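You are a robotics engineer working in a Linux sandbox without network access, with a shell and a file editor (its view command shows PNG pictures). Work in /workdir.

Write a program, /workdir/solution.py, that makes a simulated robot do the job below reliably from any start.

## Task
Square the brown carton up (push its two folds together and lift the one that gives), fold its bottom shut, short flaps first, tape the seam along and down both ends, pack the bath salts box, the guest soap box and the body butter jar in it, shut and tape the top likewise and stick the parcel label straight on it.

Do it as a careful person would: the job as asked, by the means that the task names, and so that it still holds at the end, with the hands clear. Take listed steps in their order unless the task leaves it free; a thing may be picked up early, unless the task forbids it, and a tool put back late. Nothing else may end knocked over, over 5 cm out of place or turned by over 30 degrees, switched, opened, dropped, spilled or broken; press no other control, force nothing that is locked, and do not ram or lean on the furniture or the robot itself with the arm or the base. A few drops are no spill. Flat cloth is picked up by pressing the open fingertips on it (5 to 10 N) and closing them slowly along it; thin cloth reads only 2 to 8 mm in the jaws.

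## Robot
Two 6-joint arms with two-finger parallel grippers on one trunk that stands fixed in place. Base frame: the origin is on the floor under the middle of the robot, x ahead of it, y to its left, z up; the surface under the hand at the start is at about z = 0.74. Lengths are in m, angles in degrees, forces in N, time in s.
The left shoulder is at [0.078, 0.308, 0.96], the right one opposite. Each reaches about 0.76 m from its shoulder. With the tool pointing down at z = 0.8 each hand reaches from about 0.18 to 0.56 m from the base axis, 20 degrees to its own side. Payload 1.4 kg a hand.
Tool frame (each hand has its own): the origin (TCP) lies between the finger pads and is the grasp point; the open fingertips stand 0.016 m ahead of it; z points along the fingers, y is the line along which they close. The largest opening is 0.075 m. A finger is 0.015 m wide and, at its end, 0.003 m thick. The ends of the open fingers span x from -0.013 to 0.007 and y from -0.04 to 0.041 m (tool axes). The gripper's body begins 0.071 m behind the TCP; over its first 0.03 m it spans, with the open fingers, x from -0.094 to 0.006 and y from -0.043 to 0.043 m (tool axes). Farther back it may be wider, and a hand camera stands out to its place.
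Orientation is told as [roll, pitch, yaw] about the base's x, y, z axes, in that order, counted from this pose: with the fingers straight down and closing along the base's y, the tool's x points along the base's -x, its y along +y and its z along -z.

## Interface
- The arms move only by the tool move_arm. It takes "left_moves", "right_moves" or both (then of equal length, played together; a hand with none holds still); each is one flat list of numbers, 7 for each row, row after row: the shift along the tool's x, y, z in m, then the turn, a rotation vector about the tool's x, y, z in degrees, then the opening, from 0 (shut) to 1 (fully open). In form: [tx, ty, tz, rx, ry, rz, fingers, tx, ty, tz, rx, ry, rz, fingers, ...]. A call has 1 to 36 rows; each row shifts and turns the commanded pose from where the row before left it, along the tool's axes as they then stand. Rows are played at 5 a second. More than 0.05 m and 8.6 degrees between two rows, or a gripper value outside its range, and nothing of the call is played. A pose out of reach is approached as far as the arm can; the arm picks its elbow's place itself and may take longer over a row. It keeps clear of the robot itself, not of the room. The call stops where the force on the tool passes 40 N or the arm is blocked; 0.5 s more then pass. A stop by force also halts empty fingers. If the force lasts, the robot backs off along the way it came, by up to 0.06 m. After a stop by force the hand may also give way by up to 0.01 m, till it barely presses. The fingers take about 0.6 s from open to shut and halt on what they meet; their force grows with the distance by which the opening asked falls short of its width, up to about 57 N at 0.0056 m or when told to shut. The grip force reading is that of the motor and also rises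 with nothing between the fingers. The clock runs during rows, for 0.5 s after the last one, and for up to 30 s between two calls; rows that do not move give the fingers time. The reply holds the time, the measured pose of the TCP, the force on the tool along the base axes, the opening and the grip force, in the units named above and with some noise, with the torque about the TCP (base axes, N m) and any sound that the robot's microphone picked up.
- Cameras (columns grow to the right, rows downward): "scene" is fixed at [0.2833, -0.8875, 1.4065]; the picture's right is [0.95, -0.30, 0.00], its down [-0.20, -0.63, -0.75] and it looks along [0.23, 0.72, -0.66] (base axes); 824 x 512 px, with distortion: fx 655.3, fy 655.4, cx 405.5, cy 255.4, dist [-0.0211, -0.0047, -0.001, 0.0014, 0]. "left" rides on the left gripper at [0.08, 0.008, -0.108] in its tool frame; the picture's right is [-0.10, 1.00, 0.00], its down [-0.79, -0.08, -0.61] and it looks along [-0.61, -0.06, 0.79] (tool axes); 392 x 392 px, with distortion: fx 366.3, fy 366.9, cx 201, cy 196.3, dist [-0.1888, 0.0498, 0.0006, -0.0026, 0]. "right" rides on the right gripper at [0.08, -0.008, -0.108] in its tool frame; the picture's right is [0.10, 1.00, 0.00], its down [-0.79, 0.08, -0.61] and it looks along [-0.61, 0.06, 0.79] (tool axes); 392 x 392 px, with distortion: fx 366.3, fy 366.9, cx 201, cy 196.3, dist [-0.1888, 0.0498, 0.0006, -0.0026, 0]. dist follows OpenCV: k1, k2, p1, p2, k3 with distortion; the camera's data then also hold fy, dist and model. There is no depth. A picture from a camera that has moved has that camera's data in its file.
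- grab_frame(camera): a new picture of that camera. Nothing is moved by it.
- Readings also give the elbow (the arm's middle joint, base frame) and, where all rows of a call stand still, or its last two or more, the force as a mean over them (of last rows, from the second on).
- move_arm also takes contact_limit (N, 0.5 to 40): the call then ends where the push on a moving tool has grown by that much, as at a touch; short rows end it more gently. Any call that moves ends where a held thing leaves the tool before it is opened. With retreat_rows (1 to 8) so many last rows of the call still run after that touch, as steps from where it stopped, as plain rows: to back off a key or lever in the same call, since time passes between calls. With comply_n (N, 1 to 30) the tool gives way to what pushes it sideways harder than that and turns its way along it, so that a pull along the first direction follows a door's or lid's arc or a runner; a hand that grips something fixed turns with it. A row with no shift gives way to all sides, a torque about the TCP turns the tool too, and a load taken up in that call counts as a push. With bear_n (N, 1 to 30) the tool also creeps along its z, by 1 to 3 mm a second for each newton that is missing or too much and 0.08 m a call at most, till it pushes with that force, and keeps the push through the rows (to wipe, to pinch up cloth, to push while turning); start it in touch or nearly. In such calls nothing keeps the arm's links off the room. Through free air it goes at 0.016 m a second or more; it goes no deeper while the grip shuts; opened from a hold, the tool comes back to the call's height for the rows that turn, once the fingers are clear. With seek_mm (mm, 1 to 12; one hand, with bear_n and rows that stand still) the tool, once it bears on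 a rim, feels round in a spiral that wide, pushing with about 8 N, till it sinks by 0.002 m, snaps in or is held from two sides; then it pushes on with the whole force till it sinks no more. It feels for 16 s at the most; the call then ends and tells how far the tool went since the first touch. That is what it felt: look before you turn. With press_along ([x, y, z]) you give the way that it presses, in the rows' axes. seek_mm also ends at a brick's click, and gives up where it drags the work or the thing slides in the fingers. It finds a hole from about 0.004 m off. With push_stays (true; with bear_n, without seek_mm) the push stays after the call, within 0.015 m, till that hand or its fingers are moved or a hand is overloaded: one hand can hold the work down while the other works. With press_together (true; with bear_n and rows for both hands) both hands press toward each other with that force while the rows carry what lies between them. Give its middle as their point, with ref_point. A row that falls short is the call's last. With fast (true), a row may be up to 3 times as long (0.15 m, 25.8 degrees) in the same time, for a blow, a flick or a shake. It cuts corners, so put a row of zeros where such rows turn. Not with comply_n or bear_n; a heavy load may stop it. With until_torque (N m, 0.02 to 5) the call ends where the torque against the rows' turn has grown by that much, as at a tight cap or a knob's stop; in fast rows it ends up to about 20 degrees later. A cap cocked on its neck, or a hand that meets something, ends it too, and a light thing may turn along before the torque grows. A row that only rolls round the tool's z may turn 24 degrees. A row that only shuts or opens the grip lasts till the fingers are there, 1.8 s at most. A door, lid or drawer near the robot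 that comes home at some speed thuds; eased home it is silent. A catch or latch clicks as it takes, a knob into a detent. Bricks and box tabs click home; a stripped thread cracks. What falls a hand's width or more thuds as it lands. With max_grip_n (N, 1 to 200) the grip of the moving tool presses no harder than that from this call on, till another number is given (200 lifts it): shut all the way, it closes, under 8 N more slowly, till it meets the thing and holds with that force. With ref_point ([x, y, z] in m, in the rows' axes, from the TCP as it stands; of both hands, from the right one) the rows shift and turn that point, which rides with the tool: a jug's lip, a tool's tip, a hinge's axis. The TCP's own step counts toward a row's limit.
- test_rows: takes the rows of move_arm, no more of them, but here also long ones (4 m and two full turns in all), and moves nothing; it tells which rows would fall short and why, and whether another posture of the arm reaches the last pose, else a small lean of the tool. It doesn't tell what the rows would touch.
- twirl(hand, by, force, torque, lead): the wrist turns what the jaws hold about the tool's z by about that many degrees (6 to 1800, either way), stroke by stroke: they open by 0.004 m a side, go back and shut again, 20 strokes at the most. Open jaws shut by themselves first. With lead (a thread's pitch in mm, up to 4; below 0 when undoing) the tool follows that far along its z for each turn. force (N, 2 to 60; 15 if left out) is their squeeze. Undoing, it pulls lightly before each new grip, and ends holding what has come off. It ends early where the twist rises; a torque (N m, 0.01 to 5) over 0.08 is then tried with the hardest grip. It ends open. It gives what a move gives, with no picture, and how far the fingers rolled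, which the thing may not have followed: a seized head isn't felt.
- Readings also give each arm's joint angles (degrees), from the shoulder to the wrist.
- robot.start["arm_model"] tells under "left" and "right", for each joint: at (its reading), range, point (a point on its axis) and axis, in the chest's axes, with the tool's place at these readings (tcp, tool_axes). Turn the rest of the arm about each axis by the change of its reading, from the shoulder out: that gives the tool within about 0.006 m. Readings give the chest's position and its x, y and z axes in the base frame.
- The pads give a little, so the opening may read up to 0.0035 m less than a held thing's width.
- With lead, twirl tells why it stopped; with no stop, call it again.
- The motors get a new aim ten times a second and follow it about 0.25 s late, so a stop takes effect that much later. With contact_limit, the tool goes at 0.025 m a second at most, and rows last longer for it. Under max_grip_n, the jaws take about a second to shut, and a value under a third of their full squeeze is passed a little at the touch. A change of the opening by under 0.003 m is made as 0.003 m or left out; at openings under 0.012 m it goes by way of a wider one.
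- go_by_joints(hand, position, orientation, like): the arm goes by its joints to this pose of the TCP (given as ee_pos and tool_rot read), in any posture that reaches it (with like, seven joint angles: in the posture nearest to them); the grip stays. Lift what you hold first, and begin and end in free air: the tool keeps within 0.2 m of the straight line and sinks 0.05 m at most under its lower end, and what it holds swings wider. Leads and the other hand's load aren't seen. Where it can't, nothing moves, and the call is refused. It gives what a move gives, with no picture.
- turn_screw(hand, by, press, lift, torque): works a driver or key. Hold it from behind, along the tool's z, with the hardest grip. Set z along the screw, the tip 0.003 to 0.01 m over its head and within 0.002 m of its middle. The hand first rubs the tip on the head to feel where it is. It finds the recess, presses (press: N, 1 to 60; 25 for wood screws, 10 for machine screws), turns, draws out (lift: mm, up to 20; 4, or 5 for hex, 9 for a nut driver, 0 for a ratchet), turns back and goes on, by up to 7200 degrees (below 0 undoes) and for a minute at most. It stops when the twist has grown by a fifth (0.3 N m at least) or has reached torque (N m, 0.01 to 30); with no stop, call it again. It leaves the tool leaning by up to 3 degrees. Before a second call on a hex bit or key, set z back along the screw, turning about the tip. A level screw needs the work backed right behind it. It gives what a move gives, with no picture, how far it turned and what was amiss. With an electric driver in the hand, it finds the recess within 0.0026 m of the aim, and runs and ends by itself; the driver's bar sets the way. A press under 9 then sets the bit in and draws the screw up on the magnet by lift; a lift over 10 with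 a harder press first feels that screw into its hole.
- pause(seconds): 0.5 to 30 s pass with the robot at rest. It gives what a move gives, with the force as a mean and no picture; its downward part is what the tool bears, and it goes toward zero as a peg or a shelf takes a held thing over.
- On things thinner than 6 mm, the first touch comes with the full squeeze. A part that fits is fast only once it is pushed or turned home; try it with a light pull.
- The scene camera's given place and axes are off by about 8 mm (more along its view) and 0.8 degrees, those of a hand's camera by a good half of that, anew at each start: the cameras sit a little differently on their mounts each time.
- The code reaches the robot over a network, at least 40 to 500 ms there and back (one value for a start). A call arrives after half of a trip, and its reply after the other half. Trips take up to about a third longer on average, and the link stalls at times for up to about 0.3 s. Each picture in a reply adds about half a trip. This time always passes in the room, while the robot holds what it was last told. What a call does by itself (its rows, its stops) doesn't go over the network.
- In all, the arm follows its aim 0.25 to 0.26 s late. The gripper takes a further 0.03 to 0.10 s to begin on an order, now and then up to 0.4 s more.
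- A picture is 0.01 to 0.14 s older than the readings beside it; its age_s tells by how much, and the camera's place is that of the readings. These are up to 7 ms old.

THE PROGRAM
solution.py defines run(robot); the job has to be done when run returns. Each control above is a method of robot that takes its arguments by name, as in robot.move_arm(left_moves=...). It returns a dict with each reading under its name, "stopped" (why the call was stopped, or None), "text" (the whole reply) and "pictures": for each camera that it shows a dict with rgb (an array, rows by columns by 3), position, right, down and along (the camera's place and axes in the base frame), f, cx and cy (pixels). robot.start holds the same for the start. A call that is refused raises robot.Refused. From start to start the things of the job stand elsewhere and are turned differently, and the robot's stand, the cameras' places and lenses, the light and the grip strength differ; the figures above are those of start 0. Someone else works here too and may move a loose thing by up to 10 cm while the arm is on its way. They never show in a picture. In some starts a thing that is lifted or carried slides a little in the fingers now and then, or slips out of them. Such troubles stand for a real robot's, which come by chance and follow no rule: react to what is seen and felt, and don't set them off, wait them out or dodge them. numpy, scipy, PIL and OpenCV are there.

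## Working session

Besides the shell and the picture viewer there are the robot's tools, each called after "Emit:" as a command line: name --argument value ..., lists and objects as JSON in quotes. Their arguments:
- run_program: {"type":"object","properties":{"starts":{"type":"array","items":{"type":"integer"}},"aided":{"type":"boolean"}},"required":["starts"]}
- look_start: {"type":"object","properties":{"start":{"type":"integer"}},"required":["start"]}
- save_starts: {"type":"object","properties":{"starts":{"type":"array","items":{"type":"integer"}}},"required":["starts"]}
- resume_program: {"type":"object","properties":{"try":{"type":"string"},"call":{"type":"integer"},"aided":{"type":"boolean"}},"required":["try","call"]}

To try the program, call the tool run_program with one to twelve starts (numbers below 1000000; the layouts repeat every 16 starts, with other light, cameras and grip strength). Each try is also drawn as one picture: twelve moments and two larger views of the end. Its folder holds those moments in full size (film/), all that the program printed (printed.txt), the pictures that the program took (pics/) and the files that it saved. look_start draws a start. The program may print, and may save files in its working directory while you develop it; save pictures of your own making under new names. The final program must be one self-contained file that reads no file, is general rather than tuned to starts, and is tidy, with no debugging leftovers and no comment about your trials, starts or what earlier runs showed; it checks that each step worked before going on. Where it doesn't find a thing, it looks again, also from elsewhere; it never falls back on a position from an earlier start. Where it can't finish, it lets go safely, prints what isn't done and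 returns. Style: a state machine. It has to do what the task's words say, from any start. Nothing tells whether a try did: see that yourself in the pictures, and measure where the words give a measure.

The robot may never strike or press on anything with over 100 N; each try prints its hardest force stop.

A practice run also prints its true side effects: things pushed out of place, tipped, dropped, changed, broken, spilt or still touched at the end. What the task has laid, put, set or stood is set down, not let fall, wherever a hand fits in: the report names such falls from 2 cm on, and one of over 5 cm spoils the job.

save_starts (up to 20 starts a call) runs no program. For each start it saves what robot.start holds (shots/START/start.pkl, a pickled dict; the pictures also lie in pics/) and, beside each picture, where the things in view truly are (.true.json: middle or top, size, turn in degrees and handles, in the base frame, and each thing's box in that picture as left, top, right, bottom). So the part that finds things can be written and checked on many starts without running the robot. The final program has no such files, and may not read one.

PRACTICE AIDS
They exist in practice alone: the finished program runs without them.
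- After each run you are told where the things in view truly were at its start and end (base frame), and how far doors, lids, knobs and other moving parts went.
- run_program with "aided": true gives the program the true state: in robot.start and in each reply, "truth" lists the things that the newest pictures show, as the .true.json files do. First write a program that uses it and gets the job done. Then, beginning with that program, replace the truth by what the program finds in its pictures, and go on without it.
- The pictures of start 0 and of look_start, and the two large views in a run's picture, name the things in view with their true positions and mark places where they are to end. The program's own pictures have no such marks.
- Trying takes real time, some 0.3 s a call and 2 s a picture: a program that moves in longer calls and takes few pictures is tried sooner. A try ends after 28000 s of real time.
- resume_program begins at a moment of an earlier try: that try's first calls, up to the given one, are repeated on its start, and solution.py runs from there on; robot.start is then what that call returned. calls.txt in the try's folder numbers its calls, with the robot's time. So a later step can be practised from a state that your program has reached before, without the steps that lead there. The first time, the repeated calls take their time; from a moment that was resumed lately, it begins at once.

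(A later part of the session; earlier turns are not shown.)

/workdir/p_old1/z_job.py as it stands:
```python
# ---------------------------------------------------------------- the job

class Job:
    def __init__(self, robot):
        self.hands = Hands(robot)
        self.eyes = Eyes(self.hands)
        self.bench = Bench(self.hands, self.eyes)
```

```bash
cd /workdir; cat p/c_motion.py p/h_square.py
```

```text
# ---------------------------------------------------------------- moving

PARKED = np.array([-15.0, 8, 85, 75, 90, 0])


class Trouble(Exception):
    """A step did not go as it should."""


class NoWay(Trouble):
    """An arm finds no way through free air."""


class Stopped(Trouble):
    """The robot ended a move by itself."""


class Slipped(Stopped):
    """What the fingers held has become thinner or is gone."""


def axes_from_reading(angles):
    return Rotation.from_euler('xyz', angles, degrees=True).as_matrix() @ DOWN


def raised(pose, height):
    return (pose[0] + height * UP, *pose[1:])


class Arm:
    def __init__(self, side, reply):
        self.side, self.name = side, 'left' if side == LEFT else 'right'
        self.load, self.weight, self.idle, self.holds, self.astray = np.zeros((0, 4)), 0.0, True, None, False
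        self.errors, self.trim = np.zeros(ARM_ERRORS), np.zeros(6)
        self.read(reply)
        self.command, self.opening = self.reading, min(self.width / 0.075, 1.0)
        self.restart()

    def read(self, reply):
        self.reading = np.array(reply[self.name + '_ee_pos']), axes_from_reading(reply[self.name + '_tool_rot'])
        self.force, self.torque = (np.array(reply[self.name + key]) for key in ('_wrist_force', '_torque'))
        self.width, self.posture = reply[self.name + '_gripper_width'], list(reply[self.name + '_joint angles'])
        self.joints = inverse(self.side, *self.reading)
        self.p, self.R = calibrated(self.side, self.joints, self.errors)

    def restart(self):
        """Plan on from where the hand is."""
        self.goal, self.trim = (self.p, self.R, self.opening), np.zeros(6)

    def correct(self, errors):
        self.errors = errors
        self.p, self.R = calibrated(self.side, self.joints, errors)
        self.goal = (*calibrated(self.side, inverse(self.side, *self.command) - self.trim, errors), self.opening)

    def joints_for(self, p, R):
        """The joint readings at which the tool truly has this pose."""
        R = R @ rot(-0.4 * self.errors[-3:])
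        joints = inverse(self.side, p - R @ (0.005 * self.errors[-6:-3]), R)
        return within_range(joints - self.errors[:-6] @ bending(self.side, joints))

    def command_for(self, p, R):
        joints = self.joints_for(p, R) + self.trim
        if self.weight:
            joints = joints + give(self.side, joints, self.weight * UP, self.load[0, :3])
        places, axes, _ = forward(self.side, within_range(joints))
        return places[0], axes[0]

    def shape(self, opening=None):
        return np.vstack([hand_balls(self.opening if opening is None else opening), self.load])

    def balls(self, pose=None):
        p, R, opening = pose or (self.p, self.R, self.opening)
        return arm_balls(self.side, inverse(self.side, p, R), self.shape(opening))

    def tip(self, offset=TIP):
        return self.p + self.R @ offset

    def lacks(self, p, R, hand, boxes, other=None, gap=0.012):
        """By how much each joint and each part of the arm comes too near to its limit; 2 counts as a degree or 4 mm."""
        offset = 0.005 * self.errors[-6:-3]
        joints = inverse(self.side, p - R @ offset, R)
        room = clearance(self.side, joints, hand + [*offset, 0], boxes, other)
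        return np.concatenate([2 * np.maximum(4 - slack(joints - 2 * self.errors[:6]), 0).ravel(),
                               500 * np.maximum(gap - room, 0).ravel()])

    def margin(self, p, R, hand, boxes, other=None):
        """For many poses: the room round the arm, or less where a joint is near its limit."""
        p, R = np.broadcast_arrays(p[..., None], R)
        joints = inverse(self.side, p[..., 0].reshape(-1, 3), R.reshape(-1, 3, 3))
        room = 0.004 * (slack(joints - 2 * self.errors[:6]).min(1) - 1.5)
        fine = room > 0
        if fine.any():
            room[fine] = np.minimum(room[fine], clearance(self.side, joints[fine], hand, boxes, other).min(1))
        return np.where(fine, room, room - 0.05).reshape(R.shape[:-2])

    def can(self, p, R, opening, boxes):
        return self.margin(p, R, np.vstack([hand_balls(opening, tips=False), self.load]), boxes) > 0.01

    def backed(self, *shifts, boxes=(), opening=None):
        """Poses with the fingertips shifted from where they are, the hand leaning as far as its reach needs."""
        return self.fit([self.tip() + shift for shift in shifts], self.R, TIP, self.opening if opening is None else opening, boxes)

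    def pressing(self, pose, force, at=TIP):
        """What to ask of the soft joints for the hand to have this pose while its point `at` pushes with this force."""
        joints = inverse(self.side, *pose[:2])
        places, axes, _ = forward(self.side, joints + give(self.side, joints, force, at))
        return places[0], axes[0], pose[2]

    def fit(self, points, wishes, offset=TIP, opening=0.0, boxes=(), weight=1.0, other=None, gap=0.012):
        """Poses, in reach and clear, that have the hand's point `offset` at the points and are nearest to the wished axes."""
        hand, poses, turn = np.vstack([hand_balls(opening, tips=False), self.load]), [], np.zeros(3)
        for point, wish in zip(points, np.broadcast_to(wishes, (len(points), 3, 3))):
            def cost(x):
                R = wish @ rot(x)
                return np.concatenate([0.1 * x * weight, self.lacks(point - R @ offset, R, hand, boxes, other, gap)])

            turn = least_squares(cost, turn, x_scale=10, max_nfev=40, ftol=1e-3).x
            poses.append((point - wish @ rot(turn) @ offset, wish @ rot(turn), opening))
        return poses


class Hands:
    def __init__(self, robot):
        self.robot = robot
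        self.left, self.right = Arm(LEFT, robot.start), Arm(RIGHT, robot.start)
        self.heard = ''

    def other(self, arm):
        return self.right if arm is self.left else self.left

    def take(self, reply):
        for arm in (self.left, self.right):
            if arm.name + '_ee_pos' in reply:
                arm.read(reply)
        self.heard += ' '.join(line for line in reply['text'].split('\n') if 'heard' in line)
        return reply

    def wait(self, seconds):
        self.take(self.robot.pause(seconds=seconds))

    def move(self, left=None, right=None, step=0.04, turn=7.5, **options):
        """Straight lines through way points (place, axes, opening); None keeps a part, and both hands keep pace."""
        ways = {arm: way if isinstance(way, list) else [way]
                for arm, way in ((self.left, left), (self.right, right)) if way is not None}
        poses = {arm: [arm.goal] for arm in ways}
        for points in zip(*ways.values()):
            legs = []
            for arm, point in zip(ways, points):
                last = poses[arm][-1]
                p, R, opening = (old if new is None else new for old, new in zip(last, (*point, None, None)))
                legs.append((last, p - last[0], rotvec(last[1].T @ R), opening))
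            count = max(1, *(math.ceil(max(norm(shift) / step, norm(spin) / turn)) for _, shift, spin, _ in legs))
            for arm, (last, shift, spin, opening) in zip(ways, legs):
                poses[arm] += [(last[0] + shift * i / count, last[1] @ rot(spin * i / count), opening)
                               for i in range(1, count + 1)]
        for first in range(1, len(poses[arm]), 30):
            self.play({arm: poses[arm][first:first + 30] for arm in ways}, options)

    def play(self, poses, options, lenience=2):
        """One call of move_arm. It goes on after a row that fell just a little short."""
        moves, commands = {}, {arm: [] for arm in poses}
        for arm, rows in poses.items():
            moves[arm.name + '_moves'] = flat = []
            arm.idle = False
            for p, R, opening in rows:
                (p0, R0), (p1, R1) = arm.command, arm.command_for(p, R)
                shift, spin = R0.T @ (p1 - p0), rotvec(R0.T @ R1)
                shift, spin = shift / max(1, norm(shift) / 0.0495), spin / max(1, norm(spin) / 8.5)
                flat += [float(x) for x in (*shift, *spin, opening)]
                arm.command, arm.goal, arm.opening = (p0 + R0 @ shift, R0 @ rot(spin)), (p, R, opening), opening
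                commands[arm].append(arm.command)
        reply = self.take(self.robot.move_arm(**moves, **options))
        if not reply['stopped'] and 'out of reach' not in reply['text']:
            return
        short = re.search(r'row (\d+):.*short by ([\d.]+) m and ([\d.]+) degrees', reply['text'])
        if short and lenience and not reply['stopped'] and float(short[2]) <= 0.015 and float(short[3]) <= 5:
            row = int(short[1])
            for arm in poses:
                arm.command = commands[arm][row - 1]
                self.align(arm)
            if row < len(rows):
                self.play({arm: poses[arm][row:] for arm in poses}, options, lenience - 1)
            return
        for arm in (self.left, self.right) if reply['stopped'] else poses:
            arm.command, arm.astray = arm.reading, True
            arm.restart()
            if not reply['stopped']:
                self.align(arm)
        raise (Slipped if 'left the tool' in reply['text'] else Stopped)(reply['stopped'] or 'a pose was out of reach')

    def align(self, arm):
        """Give the command anew, as the robot changes it when a move ends early."""
        angles, arm.astray = Rotation.from_matrix(arm.command[1] @ DOWN).as_euler('xyz', degrees=True), True
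        with contextlib.suppress(self.robot.Refused):
            self.take(self.robot.go_by_joints(hand=arm.name, position=arm.command[0].tolist(), orientation=angles.tolist(), like=arm.posture))
            arm.astray = False

    def go(self, arm, way, **options):
        self.move(**{arm.name: way}, **options)

    def route(self, arm, pose, boxes):
        """Way points to the pose through free air."""
        if arm.astray:
            self.align(arm)
        p, R, opening = pose
        joints = inverse(arm.side, *arm.goal[:2])
        knots, hit = plan_route(arm.side, joints, inverse(arm.side, p, R), arm.shape(max(opening, arm.opening)), boxes,
                                self.other(arm).balls())
        if hit > 0.008:
            raise NoWay('no clear way for the ' + arm.name + ' arm')
        places, axes, _ = forward(arm.side, np.vstack([np.linspace(a, b, 40) for a, b in zip([joints, *knots], knots)]))
        way, last = [], 0
        for i in range(1, len(places) - 1):
            if norm(places[i + 1] - places[last]) > 0.04 or (axes[i + 1] * axes[last]).sum() < 1 + 2 * cosd(7.5):
                way.append((places[i], axes[i], opening))
                last = i
        return way + [pose]

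    def travel(self, arm, way, boxes):
        """Through free air to the first pose of the way, and straight on to the others; an idle arm makes room."""
        other, arm.trim = self.other(arm), np.zeros(6)
        if other.idle:
            self.park(other, boxes)
        self.go(arm, self.route(arm, way[0], boxes) + way[1:])

    def park(self, arm, boxes):
        places, axes, _ = forward(arm.side, PARKED)
        if norm(places[0] - arm.p) > 0.04:
            arm.trim = np.zeros(6)
            self.go(arm, self.route(arm, (places[0], axes[0], arm.opening), boxes))
        arm.idle = True

    def still_holds(self, arm):
        """Shut the fingers again, as a stop halts them."""
        arm.restart()
        with contextlib.suppress(Trouble):
            self.go(arm, [(None, None, 0.0)] * 5)
        return arm.width > 0.01

    def draw_back(self, arm, height):
        """Let go and get clear after a step that failed."""
        arm.restart()
        arm.load, arm.weight = arm.load[:0], 0.0
        opening = min(arm.width / 0.075 + 0.2 * (arm.width > 0.001), 1.0)
        back = 0.02 * UP - 0.04 * arm.R[:, 2]
        with contextlib.suppress(Trouble):
            self.go(arm, [(None, None, opening)] * 3, max_grip_n=200)
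        with contextlib.suppress(Trouble):
            self.go(arm, arm.backed(back, back + np.clip(height - arm.p[2], 0.05, 0.17) * UP), step=0.02)
        arm.idle = True

    def settle(self, *arms):
        """Make up for what the soft joints stay behind their command."""
        self.wait(0.5)
        for arm in arms:
            arm.trim = arm.trim + np.clip(arm.joints_for(*arm.goal[:2]) - arm.joints, -4, 4)
        self.move(**{arm.name: [arm.goal] * 2 for arm in arms})


# ---------------------------------------------------------------- squaring the carton and standing it up

FLAT_SIDE = np.array([0.006, 0.0, 0.016])


def pad(opening, finger):
    """The end of one finger's pad, in tool axes."""
    return np.array([0.0, finger * 0.0375 * opening, 0.016])


def square_up(bench):
    """Push the two folds together and lift the right one; then bend the tube past square, as it springs back.

    The flat carton opens only if the left fingertip's corner pushes near the table and the right finger overhangs.
    Past square that finger lies on the fold like a lid, so that the tube needs the left hand no longer.
    """
    hands, carton, boxes = bench.hands, bench.carton, bench.boxes('carton')
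    left, right, u, away = hands.left, hands.right, carton.u, -carton.axes[:, 2]
    fold = carton.place - (LONG / 2 + 0.008) * u - 0.02 * away

    def stop(shift, force=0.0, weight=0.0, height=0.0, lean=0.55):
        wish = aim(lean * u + 0.4 * away - UP, x=0.15 * u - away)
        pose, = left.fit([fold + (shift - 0.004) * u + (floor + height) * UP], wish, boxes=boxes)
        return left.pressing(pose, force * u - weight * UP)

    def push(angle, shift, force=0.0, height=0.0):
        overhang = np.interp(angle, (0, 30, 60, 90, 105, 120), (7, 19, 25, 45, 58, 66))
        face, depth = cosd(overhang) * u + sind(overhang) * UP, np.interp(angle, (0, 20, 45), (0.005, 0.011, 0.02))
        point = fold + (shift + LONG + SHORT * cosd(angle)) * u + (CARD + SHORT * sind(angle) + height) * UP + (0.004 + 0.3 * depth) * face
        wish = aim(sind(overhang - 8.5) * u + 0.3 * away - cosd(overhang - 8.5) * UP, x=-away)
        pose, = right.fit([point], wish, TIP - [0, 0, depth], boxes=boxes)
        return right.pressing(pose, -force * (cosd(overhang - 7) * u + sind(overhang - 7) * UP))

    def check(angle):
        diagonal = norm([LONG + SHORT * cosd(angle), SHORT * sind(angle)])
        log('gap', norm(left.tip() - right.tip()) - diagonal)
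        if abs(norm(left.tip() - right.tip()) - diagonal - 0.004) > 0.016:
            raise Trouble('the carton does not open between the hands')

    start, floor = carton.skew if carton.skew > 8 else 1, 0.0
    hands.travel(left, [stop(0, height=height) for height in (0.1, 0.05)], bench.boxes())
    hands.travel(right, [push(start, 0.02, height=height) for height in (0.1, 0.05)], bench.boxes())
    bench.confirm_carton(left, right)
    hands.move(stop(0, height=0.012), push(start, 0.02, height=0.015), step=0.015)
    hands.settle(left, right)
    for height in (0.004, 0.001, -0.0015, -0.004):
        hands.move(stop(0, height=height), push(start, 0.02), step=0.006)
        if left.force[2] > 10 or left.tip()[2] > TABLE + height + 0.004:
            break
    floor = np.clip(left.tip()[2] - TABLE - 0.001, -0.005, 0.008)
    hands.move([stop(0, 0, 5), stop(0, 4, 4)], [push(start, 0, 6), push(max(start, 8), 0, 11)], step=0.006)
    check(start)
    steps = [step for step in ((14, 14), (16, 22), (20, 28), (20, 28), (30, 22), (45, 9)) if step[0] > start + 4]
    if steps:
        hands.move([stop(0, max(force - 6, 6), 4 * (angle < 45)) for angle, force in steps],
                   [push(angle, 0, force) for angle, force in steps], step=0.008)
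        check(42)
    steps = ((max(start, 60), 0, 0.002, 0.55), (78, 0, 0.028, 0.55), (85, 0.05, 0.028, 0.85), (100, 0.05, 0.024, 0.9), (112, 0.05, 0.022, 0.9))
    hands.move([stop(shift, 3, 0, height, lean) for _, shift, height, lean in steps],
               [push(angle, shift, 3) for angle, shift, *_ in steps], step=0.008)
    hands.move(left.backed(0.01 * UP - 0.02 * u, 0.1 * (UP - u), 0.2 * (UP - u) - 0.05 * away, boxes=boxes))
    hands.move(right=[push(angle, 0.05, 2) for angle in (120, 130, 141)], step=0.008)
    hands.wait(2)
    hands.move(right=[push(angle, 0.05) for angle in (130, 115, 100)] + [push(95, 0.06, height=0.06)], step=0.012)
    bench.carton = Carton(*(carton.place + 0.05 * u)[:2], carton.yaw, 86, lying=True)


def stand_up(bench):
    """Pinch the upper flap at the near end, lift the lying tube by it, and tip it onto its far end.

    A hand that cannot be level so near its base wedges the flap with a soft grip, which shuts as the tube tilts.
    """
    hands, lying = bench.hands, bench.carton
    standing = Carton(*bench.work_place(0.155), -90, lying.skew, lower=lying.lower)
    boxes, tilts, leans, bite = bench.boxes('carton'), np.arange(0, 91, 7.5), np.arange(0, 101, 2.5), 0.04
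    shares = np.minimum(1, tilts / 60)
    turns = np.array([[rot(share * wrap(-90 - lying.yaw) * UP) @ lying.axes @ rot([-a, 0, 0]) for a in leans] for share in shares])
    heel = np.array([0, TABLE - lying.middle[2], -DEEP / 2 - FLAP])
    first, last = lying.middle + lying.axes @ heel, standing.middle + standing.axes @ heel
    heels = first + shares[:, None] ** 1.6 * (last - first) + np.interp(tilts, (20, 40, 53, 60, 68), (0, 0.02, 0.02, 0.01, 0))[:, None] * UP
    tubes = turns[np.arange(len(tilts)), np.searchsorted(leans, tilts)]
    spot = (lying.on_flap(2, 0, FLAP - bite) - lying.middle) @ lying.axes
    wedges, leads = np.radians(leans - tilts[:, None]), np.clip((tilts - 30) / 6, 0, 5)
    wedges *= (wedges > 0) & (tilts[:, None] < 55) | (tilts[:, None] > 65)
    widths = bite * np.sin(wedges) + CARD * np.cos(wedges)

    def plan(arm, along, slant, side):
        """How awkward this pinch is, and the hand's pose at each tilt of the tube."""
        axes = turns @ aim([-sind(slant), 0, -cosd(slant)], x=[side, 0, 0])
        places = heels + tubes @ (spot - heel + [along, 0, 0])
        places = places[:, None] - axes @ TIP + side * widths[..., None] / 2 * axes[..., 1]
        fine = arm.can(places, axes, 0.5, boxes)
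        for back in (0, (bite + 0.014) / cosd(slant)):
            fine[0] &= arm.can(places[0] - back * axes[0, :, :, 2], axes[0], 0.7, boxes + lying.panels())
        ahead = leans - (tilts + leads)[:, None]
        misfits = np.maximum(ahead, -2.5 * ahead) * np.where(tilts > 60, 0.4, 1)[:, None] + 1000 * ~fine
        poses = [(places[i, best], axes[i, best], widths[i, best] / 0.075) for i, best in enumerate(misfits.argmin(1))]
        jump = np.abs(np.diff([inverse(arm.side, p, R) for p, R, _ in poses], axis=0)).max()
        cost = misfits.min(1).max() + misfits.min(1).mean() + 200 * abs(along) + 0.1 * abs(slant) + max(jump - 25, 0)
        return cost, arm, poses, back, (arm.name, along, slant, side, I(leans[misfits.argmin(1)]))

    cost, arm, poses, back, g = min((plan(arm, along, slant, side) for arm in (hands.left, hands.right) for along in (-0.02, 0, 0.02)
                               for slant in range(-48, 49, 8) for side in (1, -1)), key=lambda entry: entry[0])
    log('grasp', g, round(cost))
    if cost > 1000:
        raise Trouble('the lying carton is out of reach')
    p, R, opening = poses[0]
    opening, loose = min(opening + 0.3, 1), [(p, R, 0.32 + abs(wedged)) for p, R, wedged in poses[9:]]
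    poses = [(p, R, 0.0) for p, R, _ in poses]
    hands.travel(arm, [(p - back * R[:, 2], R, opening)], boxes + lying.panels())
    bench.confirm_carton(arm)
    hands.go(arm, (p, R, opening), step=0.015)
    hands.go(arm, poses[0], max_grip_n=8)
    for pose in poses[1:9]:
        with contextlib.suppress(Slipped):
            hands.go(arm, pose, step=0.012, max_grip_n=8 if arm.width > 0.012 else 200)
    if not 0.001 < arm.width < 0.012:
        raise Trouble('the flap is not between the fingers')
    hands.go(arm, [(None, None, 0.15)] + loose, step=0.006, max_grip_n=200)
    hands.go(arm, arm.backed(0.065 * UP, opening=0.6))
    bench.carton = standing


def carry(bench, axle, way, force):
    """Hold the end walls between two fingertips, which make an axle through this point, and take it along the way.

    The way has the axle's place, the carton's yaw and a time to stay there.
    """
    hands, carton, boxes = bench.hands, bench.carton, bench.boxes('carton')
    arms = (hands.left, hands.right)

    def hold(arm, point, yaw, force=0.0, gap=0.0, lift=0.0):
        inward, swept = arm.side * heading(yaw), Box(point, yaw, [LONG / 2 + CARD, 0.15, 0.15])
        wish = rot(-10 * heading(yaw)) @ aim(inward - UP, x=0.15 * inward - heading(yaw + 90))
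        pose, = arm.fit([point - (LONG / 2 + CARD + 0.002 + gap) * inward + lift * UP], wish, FLAT_SIDE, boxes=boxes + [swept])
        return arm.pressing(pose, force * inward, FLAT_SIDE)

    def both(*steps, **options):
        hands.move(*([hold(arm, *step) for step in steps] for arm in arms), **options)

    start, end = (axle, carton.yaw), way[-1][:2]
    for arm in arms:
        hands.travel(arm, [hold(arm, *start, 0, 0.035, 0.1)], bench.boxes())
    bench.confirm_carton(*arms)
    both((*start, 0, 0.025, 0.02), (*start, 0, 0.015))
    hands.settle(*arms)
    both(start, (*start, force), step=0.008)
    gap = norm(hands.left.tip(FLAT_SIDE) - hands.right.tip(FLAT_SIDE)) - LONG - 2 * CARD
    log('gap', gap)
    if abs(gap) > 0.025:
        raise Trouble('the carton is not between the hands')
    for point, yaw, seconds in way:
        both((point, yaw, force), step=0.01)
        if seconds:
            hands.wait(seconds)
    both(end, (*end, 0, 0.015), step=0.01)
    both((*end, 0, 0.04, 0.05), (*end, 0, 0.05, 0.11))


def shift(bench, place, yaw=-90):
    """Slide the standing carton, once it is braced by a shut end or by its folded flaps."""
    carton = bench.carton
    axle = carton.middle + 0.015 * UP
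    carry(bench, axle, [(axle + share * (on_table(place) - carton.place), carton.yaw + share * wrap(yaw - carton.yaw), 0)
                        for share in (0.33, 0.67, 1)], 11 if carton.lower else 6)
    bench.carton = Carton(*place, yaw, carton.skew, carton.flaps, carton.lower)


def turn_over(bench, place):
    """Bring the taped end down. Lifted off its centre of mass, the carton rolls away from the robot by its own weight."""
    carton = bench.carton
    back, low, top, landing = (0.036, 0.0, 0.147, 0.087) if carton.lying else (0.016, 0.027, 0.165, 0.08)
    axle = carton.middle - back * heading(carton.yaw + 90) - low * UP
    end = on_table(place) + [0 if carton.lying else back, 0, 0]
    hanging = end + [-0.06, 0, top]
    carry(bench, axle, [((axle + hanging) / 2, carton.yaw, 0), (hanging, -90, 5), (end + [-0.04, 0, 0.125], -90, 0),
                        (end + [-0.015, 0, 0.105], -90, 0), (end + landing * UP, -90, 0)], 13)
    bench.carton = Carton(*place, -90, lower=90)
```

```bash
cd /workdir; cat p/i_flaps.py p/z_job.py
```

```text
# ---------------------------------------------------------------- folding the four flaps

def long_flaps(carton):
    """Room that the hands leave to the long flaps while these stand."""
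    return [Box(carton.rim + side * 0.1 * carton.slant, carton.axes, [0.12, 0.017, 0.088]) for side in (-1, 1)]


def crease_short_flaps(bench):
    """Both hands push the short flaps in past level, which also squares the tube; they stay partly folded."""
    hands, carton = bench.hands, bench.carton
    u, v, boxes, opening = carton.u, carton.v, bench.boxes('carton') + long_flaps(carton), 0.6

    def path(arm, angles, lift=0.0):
        s = -arm.side
        return arm.fit([carton.rim + s * (0.122 - 0.062 * sind(a)) * u - 0.003 * v + (0.062 * cosd(a) + lift) * UP for a in angles],
                       aim(0.35 * v - 0.45 * s * u - UP, -u), pad(opening, -s), opening, boxes, gap=0.008)

    for arm, flap in ((hands.left, 3), (hands.right, 1)):
        start = [carton.flaps[flap] - 20]
        hands.travel(arm, path(arm, start, 0.05) + path(arm, start), bench.boxes())
    bench.confirm_carton(hands.left, hands.right)
    for angles in ((0, 15, 30), (45, 60), (75, 90), (100, 110)):
        if angles[0] > min(carton.flaps[[1, 3]]) - 35:
            hands.move(path(hands.left, angles), path(hands.right, angles), step=0.01)
            log('lag', *(round(1000 * norm(arm.p - arm.goal[0])) for arm in (hands.left, hands.right)))
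            if max(norm(arm.p - arm.goal[0]) for arm in (hands.left, hands.right)) > 0.024:
                raise Trouble('the short flaps jam')
    hands.wait(2)
    hands.move(*(path(arm, (90, 70, 50)) + path(arm, [30], 0.04) for arm in (hands.left, hands.right)))
    carton.skew, carton.flaps[[1, 3]] = 90, 60


def fold_far_flap(bench):
    """With both short flaps held down, on which it would jam, the right hand bends the far flap over them; the left goes on.

    The flap is as long as the fingers, so they shut at a lean and drawn back, else its edge catches in the palm.
    """
    hands, carton = bench.hands, bench.carton
    left, right, u, v = hands.left, hands.right, carton.u, carton.v
    hinge, boxes = carton.rim + SHORT / 2 * carton.slant + 0.068 * u, bench.boxes('carton')

    def straddle(lean, before, back=0.0, opening=1.0):
        R = aim(sind(lean) * v - cosd(lean) * UP, x=u)
        return hinge - before * v - 0.004 * UP - R @ (pad(opening, 1) + [0, 0, back]), R, opening

    def pinch(lean, opening, back=0.012):
        R = aim(sind(lean) * v - cosd(lean) * UP, x=u)
        return hinge + 0.002 * (UP + v) - back * R[:, 2], R, opening

    lean = next((lean for lean in range(20, 40) if right.can(*straddle(lean, 0.01, 0.1), boxes)), 40)
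    log('lean', lean)
    press = left.fit([carton.rim - along * u - 0.015 * v + height * UP for along, height in ((0.1, 0.1), (0.075, 0.05), (0.065, -0.004))],
                     aim(u + 0.2 * v - UP, v), boxes=boxes + long_flaps(carton), other=right.balls(straddle(lean, 0.02)))
    hands.travel(left, press[:1], bench.boxes())
    bench.confirm_carton(left)
    hands.move(press[1:], step=0.02)
    hands.settle(left)
    hands.travel(right, [straddle(lean, 0, 0.1)], boxes + carton.panels())
    hands.settle(right)
    hands.move(right=[straddle(lean, 0.01, 0.05), straddle(lean, 0.02)], step=0.015)
    hands.move(right=straddle(40, 0.008), turn=5)
    bend = [right.pressing(straddle(lean, 0.003, 0, opening), -force * (UP + 0.3 * v))
            for lean, opening, force in ((40, 0.85, 1), (40, 0.7, 2.5), (40, 0.55, 3), (50, 0.55, 2.5))]
    for pose in bend + [pinch(50, opening, 0.018) for opening in (0.5, 0.3, 0.15, 0, 0)]:
        with contextlib.suppress(Slipped):
            hands.move(right=pose, turn=4)
    if right.width > 0.012:
        raise Trouble('the fingers do not shut on the far flap')
    hands.move(right=pinch(50, 0))
    hands.move(left.backed(0.05 * UP - 0.02 * u, 0.12 * UP - 0.08 * u))
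    miss, along = right.p - right.goal[0], right.R[:, 2]
    bench.carton = Carton(*(carton.place + miss - along * miss[2] / along[2])[:2], carton.yaw, carton.skew, (0, 88, 50, 88), carton.lower)
    turn_flat(bench, 2, release=[pinch(50, 0.6)] * 2 + [pinch(48, 0.6, 0.06), pinch(42, 0.6, 0.12)])


def on_long_flap(carton, flap, angle, slant, opening=0.0, back=0.0):
    """The left hand's pose with its fingers round the left edge of a long flap that is folded by this angle."""
    middle, axes, _, depth = carton.wall(flap)
    outward = (axes @ rot([angle, 0, 0]))[:, 2]
    R = aim(cosd(slant) * carton.u - sind(slant) * outward, x=-outward)
    point = middle + depth / 2 * UP + 0.058 * outward - (LONG / 2 - 0.027) * carton.u
    return point - R @ (TIP + [0, 0, back]), R, opening


def pinch_long_flap(bench, flap, later, alone=True):
    """Gives the fingers' slant, which is chosen to suit the later (carton, angle) too."""
    hands, left, carton, boxes = bench.hands, bench.hands.left, bench.carton, bench.boxes('carton')
    start, opening = carton.flaps[flap], 0.8 if alone else 0.5

    def lack(slant):
        poses = [on_long_flap(each, flap, angle, slant) for each, angle in later] + [on_long_flap(carton, flap, start, slant, back=0.05)]
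        return sum(left.lacks(p, R, left.shape(0.5), boxes).sum() for p, R, _ in poses) + 0.1 * abs(slant - 15)

    slant = min(range(0, 46, 5), key=lack)
    hands.travel(left, [on_long_flap(carton, flap, start, slant, opening, 0.05)], boxes + carton.panels())
    (bench.confirm_carton if alone else hands.settle)(left)
    hands.move(on_long_flap(carton, flap, start, slant, opening), step=0.015)
    hands.move((None, None, 0.0), max_grip_n=200)
    if not 0.001 < left.width < 0.008:
        raise Trouble('the long flap is not between the fingers')
    return slant


def lead(bench, way, dislikes, lift=0.0, press=0.0):
    """Pinch a flap from above and take it along as it is in the cartons of the way; flaps are the likelier the less disliked."""
    hands, carton, boxes = bench.hands, bench.carton, bench.boxes('carton')

    def pinch(each, flap, slant, side, opening=0.0, back=0.0):
        along, _, outward = (each.wall(flap)[1] @ rot([each.flaps[flap], 0, 0])).T
        R = aim(sind(slant) * along - cosd(slant) * outward, x=side * along)
        return each.on_flap(flap, each.flaps[flap], FLAP - 0.03 + back) - R @ TIP, R, opening

    def ease(choice):
        arm, flap, slant, side = choice
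        return min(0.025, *(arm.margin(*pinch(each, flap, slant, side, 0, back)[:2], hand_balls(0.6, False), boxes + each.panels())
                            for each in way[::2] for back in (0, 0.05))) - 0.0001 * abs(slant) - dislikes[flap]

    arm, *grip = max(itertools.product((hands.left, hands.right), dislikes, range(-45, 46, 15), (1, -1)), key=ease)
    log('lead', arm.name, grip, round(1000 * ease((arm, *grip))))
    if ease((arm, *grip)) < -0.03:
        raise Trouble('no flap is within reach')
    hands.travel(arm, [pinch(carton, *grip, 0.6, 0.05)], boxes + carton.panels())
    bench.confirm_carton(arm)
    hands.go(arm, pinch(carton, *grip, 0.6), step=0.015)
    hands.go(arm, (None, None, 0.0), max_grip_n=200)
    if not 0.001 < arm.width < 0.008:
        raise Trouble('the flap is not between the fingers')
    hands.go(arm, [arm.pressing(pinch(each, *grip, 0, lift), -press * UP) for each in way], step=0.012, turn=4)
    hands.go(arm, pinch(way[-1], *grip))
    bench.carton = way[-1]
    hands.settle(arm)
    hands.go(arm, [pinch(way[-1], *grip, 0.6, back) for back in (0, 0, 0.05)], step=0.015)


def tow(bench, way):
    """The right hand's open fingertips push the far flap from inside, to where it is in the cartons of the way."""
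    hands, right, carton = bench.hands, bench.hands.right, bench.carton

    def behind(each, gap=0.0, lift=0.0):
        point = each.on_flap(2, each.flaps[2], FLAP - 0.025) - (CARD + gap) * each.v + lift * UP
        return right.fit([point], aim(0.5 * each.v - UP, -each.u), np.array([-0.012, 0, 0.014]), 0.8,
                         bench.boxes('carton') + each.panels(), gap=0.008)[0]

    hands.travel(right, [behind(carton, 0.025, 0.06)], bench.boxes())
    bench.confirm_carton(right)
    hands.move(right=behind(carton, 0.02), step=0.015)
    hands.settle(right)
    hands.move(right=[behind(each) for each in way], step=0.008, turn=4)
    hands.settle(right)
    hands.move(right=[behind(way[-1], 0.025), behind(way[-1], 0.03, 0.06)], step=0.015)
    bench.carton, right.idle = way[-1], True


def drag(bench, place):
    """Slide the open tube by the flap that faces its way; between two hands, or pulled along a wall, it would fold up."""
    carton = bench.carton
    move, turn = np.append(place - carton.place[:2], 0), wrap(-90 - carton.yaw, 180)
    away = move[0] > 0.012 and carton.flaps[2] < 15 and abs(turn) < 30
    if away:
        move[1] = np.clip(move[1], -0.25 * move[0], 0.25 * move[0])
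    way = [Carton(*(carton.place + share * move)[:2], carton.yaw + share * turn, carton.skew, carton.flaps, carton.lower)
           for share in np.linspace(0, 1, 5)]
    if away:
        tow(bench, way)
    else:
        lead(bench, way, {flap: 0.003 * (flap % 2) + 0.1 * abs(move @ carton.wall(flap)[1][:, 0]) for flap in range(4)}, lift=0.006)


def spread(bench, flap):
    """Bend a long flap outward, as the short ones jam on it if it leans in at all."""
    carton = bench.carton
    way = [Carton(*carton.place[:2], carton.yaw, carton.skew, np.where(np.arange(4) == flap, angle, carton.flaps), carton.lower)
           for angle in (carton.flaps[flap], -12, -23, -23, -5)]
    if flap == 2:
        tow(bench, way)
    else:
        lead(bench, way, {flap: 0}, press=6)


def turn_flat(bench, flap, release=None):
    """The left hand pinches a long flap, turns it almost flat about its crease and lets it spring back."""
    hands, left, carton, start = bench.hands, bench.hands.left, bench.carton, bench.carton.flaps[flap]
    slant = pinch_long_flap(bench, flap, [(carton, angle) for angle in np.linspace(start, 85, 7)], alone=not release)

    def pinch(angle, press=0.0, opening=0.0, back=0.0):
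        return left.pressing(on_long_flap(carton, flap, angle, slant, opening, back), -press * UP)

    hands.move(pinch(start, 5))
    if release:
        hands.move(right=release)
    for angle in np.linspace(start, 86, 2 + int(86 - start) // 12)[1:]:
        hands.move(pinch(angle, 5), turn=5)
    hands.wait(2)
    hands.move([pinch(angle, (angle - 46) / 6) for angle in (70, 58, 46)])
    hands.move([pinch(46, 0, 0.4, back) for back in (0, 0, 0.05)], step=0.015)
    carton.flaps[flap] = 46


def hold_shut(bench):
    """The left hand's open fingers press both creased long flaps flat, and stay on them. Gives the pictures that show it."""
    hands, left, carton, boxes = bench.hands, bench.hands.left, bench.carton, bench.boxes('carton')

    def fork(height, force=0.0):
        between = FLAP / 2 * (sind(carton.flaps[0]) - sind(carton.flaps[2])) * (height > 0.04)
        pose, = left.fit([carton.rim - 0.08 * carton.u + between * carton.v + height * UP], aim(carton.u - UP, carton.v), TIP, 1.0, boxes)
        return left.pressing(pose, -force * UP)

    hands.travel(left, [fork(0.11)], boxes + carton.panels())
    bench.confirm_carton(left)
    hands.move(fork(0.08), step=0.008)
    hands.settle(left)
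    for height, force in ((0.073, 0), (0.066, 0), (0.059, 0), (0.05, 0), (0.04, 1), (0.03, 2), (0.018, 6), (0.005, 10), (0.002, 16)):
        hands.move(fork(height, force), step=0.008)
    views = bench.eyes.glance(left)
    seen, support, share = find_carton(views, carton, 0.04, (-6, 0, 6))
    log('HELD', cstr(seen), round(support), round(share, 2), true_miss(bench, 'carton', seen))
    flat = Carton(*seen.place[:2], seen.yaw, seen.skew, [88] * 4, seen.lower)
    gain = sum(view.support(seen.shape()) - view.support(flat.shape()) for view in views)
    if not carton.shut and share > 0.6 and support > 150 and gain > 45 and min(seen.flaps[[0, 2]]) < 70:
        raise Trouble('a long flap has escaped the fingers')
    return views


# ---------------------------------------------------------------- the job

PATIENCE = 10
TASKS = {'bottom': 'shutting and taping the bottom', 'top': 'shutting and taping the top', 'gun': 'putting the tape gun back',
         'label': 'sticking the label on'}


class Job:
    """A state machine. Each state does one step; `judge` then looks at what came of it and chooses the next."""

    def __init__(self, robot):
        self.hands = Hands(robot)
        self.eyes = Eyes(self.hands)
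        self.bench = Bench(self.hands, self.eyes)
        self.arms = (self.hands.left, self.hands.right)
        self.to_pack = ['jar', 'soap', 'salts']
        self.undone = list(TASKS)
        self.gun_touched, self.last_step, self.goal, self.more_room = False, None, None, 0.0
        self.begun = self.spun = None  # the side last seen with a strip on it, and the one spun round since
        self.tries = collections.Counter()

    def run(self, state):
        while state:
            attempt = (state.__name__, len(self.undone), len(self.to_pack))
            self.tries[attempt] += 1
            if state != self.judge and self.tries[attempt] > PATIENCE:
                state = self.give_up
            if state not in (self.judge, self.recover, self.shift):
                self.last_step = state
            try:
                state = state()
            except (Trouble, ValueError, self.hands.robot.Refused) as trouble:
                print(state.__name__ + ':', trouble)
                state = None if state == self.give_up else self.recover

    def survey(self):
        self.bench.survey()
        return self.square

    def judge(self):
        for arm in self.arms:
            arm.idle = True
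        carton = self.bench.see_carton()
        if carton.lying:
            return self.turn_over if carton.lower else self.square if carton.skew < 72 else self.stand
        if carton.lower and self.to_pack:
            return self.shift if self.misplaced(self.packing_place(), 0.04, 12) else self.pack
        if carton.shut:
            return self.judge_tape(carton)
        near_flap, right_flap, far_flap, left_flap = carton.flaps
        if self.misplaced(self.bench.work_place(0.155), 0.02 if far_flap < 30 else 0.04, 8):
            return self.shift
        if far_flap < 30:
            if min(left_flap, right_flap) >= 42:
                return self.far_flap
            crooked = max(near_flap, far_flap) > (1 if self.last_step == self.short_flaps else 4)
            return self.spread if crooked and self.last_step != self.spread else self.short_flaps
        return self.near_flap if near_flap < 30 else self.tape

    def judge_tape(self, carton):
        """Each strip covers the right end and over half of the seam; the carton is spun round for the second."""
        bench, half = self.bench, dots(np.linspace(0.006, 0.114, 13), [0], 0.003)
        side = 'top' if carton.lower else 'bottom'
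        if abs(wrap(carton.yaw + 90, 180)) > 35:
            self.spun = self.begun
            return self.spin
        if self.misplaced(bench.work_place(0.18), 0.07, 12):
            return self.shift
        views = bench.views + ([] if tape_share(bench.views, carton, END_TAPE) > 0.8 else bench.see_right_end())
        log('TAPED', *(round(tape_share(views, carton, points), 2) for points in (half, half * [-1, 1, 1], END_TAPE)))
        if tape_share(views, carton, half) < 0.95 or tape_share(views, carton, END_TAPE) < 0.8:
            return self.tape
        self.begun = side
        if self.spun != side or tape_share(views, carton, half * [-1, 1, 1]) < 0.6:
            return self.spin
        if side in self.undone:
            self.undone.remove(side)
        return self.turn_over if side == 'bottom' else self.return_gun if 'gun' in self.undone else self.label

    def misplaced(self, place, distance, angle):
        self.goal, carton = place, self.bench.carton
        return norm(carton.place[:2] - place) > distance or abs(wrap(carton.yaw + 90, 180)) > angle

    def packing_place(self):
        return self.bench.work_place(max(0.18, self.bench.work_place(0)[1] + 0.23) + self.more_room)

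    def square(self):
        square_up(self.bench)
        return self.judge

    def stand(self):
        stand_up(self.bench)
        return self.judge

    def shift(self):
        carton = self.bench.carton
        (shift if carton.lower or carton.flaps[0] > 30 else drag)(self.bench, self.goal)
        return self.judge

    def spread(self):
        for flap in (2, 0):
            if self.bench.carton.flaps[flap] > 1:
                spread(self.bench, flap)
        return self.judge

    def short_flaps(self):
        crease_short_flaps(self.bench)
        return self.judge

    def far_flap(self):
        fold_far_flap(self.bench)
        return self.judge

    def near_flap(self):
        turn_flat(self.bench, 0)
        return self.judge

    def tape(self):
        bench = self.bench
        bench.see('gun')
        if not self.gun_touched:
            bench.homes['gun'], self.gun_touched = bench.places['gun'], True
        if not gun_is_ready(bench):
            move_gun(bench, gun_rest(bench))
            return self.tape
        pick_gun(bench, gun_grip(True))
        bring_gun(bench)
        lay_strip(bench, roller_aside(bench, hold_shut(bench)))
        let_go(bench)
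        put_gun(bench, gun_rest(bench))
        return self.judge

    def spin(self):
        spin(self.bench, self.bench.work_place(0.18))
        return self.judge

    def turn_over(self):
        turn_over(self.bench, self.packing_place())
        return self.judge

    def pack(self):
        """An item counts as packed once it is seen in the carton, or was let go there and shows nowhere else."""
        bench, name = self.bench, self.to_pack[0]
        try:
            bench.see(name)
        except NotFound:
            if not bench.carton.surrounds(bench.places[name]):
                raise
        if bench.carton.surrounds(bench.places[name]):
            del bench.places[self.to_pack.pop(0)]
            return self.judge
        if pack(bench, name):
            return self.pack
        self.to_pack.append(self.to_pack.pop(0))
        self.more_room = min(self.more_room + 0.05, 0.1)
        return self.judge

    def return_gun(self):
        bench = self.bench
        bench.see('gun')
        miss, stance = bench.places['gun'] - bench.homes['gun'], bench.stances['gun']
        if norm(miss[:2]) < 0.02 and abs(wrap(miss[2])) < 10 and not stance:
            self.undone.remove('gun')
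            return self.judge
        place = move_gun(bench, bench.homes['gun'])
        if not stance:
            bench.homes['gun'] = place
        return self.return_gun

    def label(self):
        if not self.hands.left.holds:
            self.bench.see('label')
            take_label(self.bench)
        lay_label(self.bench)
        return self.press_label

    def press_label(self):
        for arm in self.arms:
            arm.idle = True
        self.bench.see_carton()
        press_label(self.bench)
        return self.check_label

    def check_label(self):
        self.bench.see_carton()
        if abs(label_askew(self.bench)) > 5:
            return self.give_up
        self.undone.remove('label')
        return self.finish

    def finish(self):
        for arm in self.arms:
            self.hands.park(arm, self.bench.boxes())

    def give_up(self):
        """Lower what is still held till it touches, let go and get clear."""
        print('Not done:', ', '.join([TASKS[task] for task in self.undone] + ['packing the ' + name for name in self.to_pack]))
        for arm in self.arms:
            if arm.holds:
                arm.restart()
                with contextlib.suppress(Trouble):
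                    self.hands.go(arm, arm.backed((TABLE - arm.tip()[2]) * UP), step=0.01, contact_limit=12)
            if not arm.idle:
                self.hands.draw_back(arm, TABLE + 0.3)
        self.finish()

    def recover(self):
        """Put back what the hands still hold, and draw them back."""
        bench = self.bench
        for arm in self.arms:
            if arm.holds and arm.holds[0] != 'label' and not self.hands.still_holds(arm):
                name, place = arm.holds[:2]
                bench.places[name], arm.holds = np.array([*arm.p[:2], place[2]]), None
                bench.fallen.add(name)
            if not arm.holds and not arm.idle:
                self.hands.draw_back(arm, bench.carton.rim[2] + 0.11 if bench.carton else TABLE)
        for arm in self.arms:
            if arm.holds:
                name, place, *pose = arm.holds
                arm.restart()
                self.hands.go(arm, arm.backed(0.02 * UP, 0.1 * UP), step=0.02)
                if name == 'gun':
                    put_gun(bench, place, STANCES[name][bench.stances[name]])
                elif name == 'label':
                    return self.label
                else:
                    bench.places[name] = place
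                    set_down(bench, arm, name, [raised(pose[0], height) for height in (0.06, 0.015, 0)])
        return self.judge if bench.carton else self.survey


def run(robot):
    job = Job(robot)
    job.run(job.survey)
```

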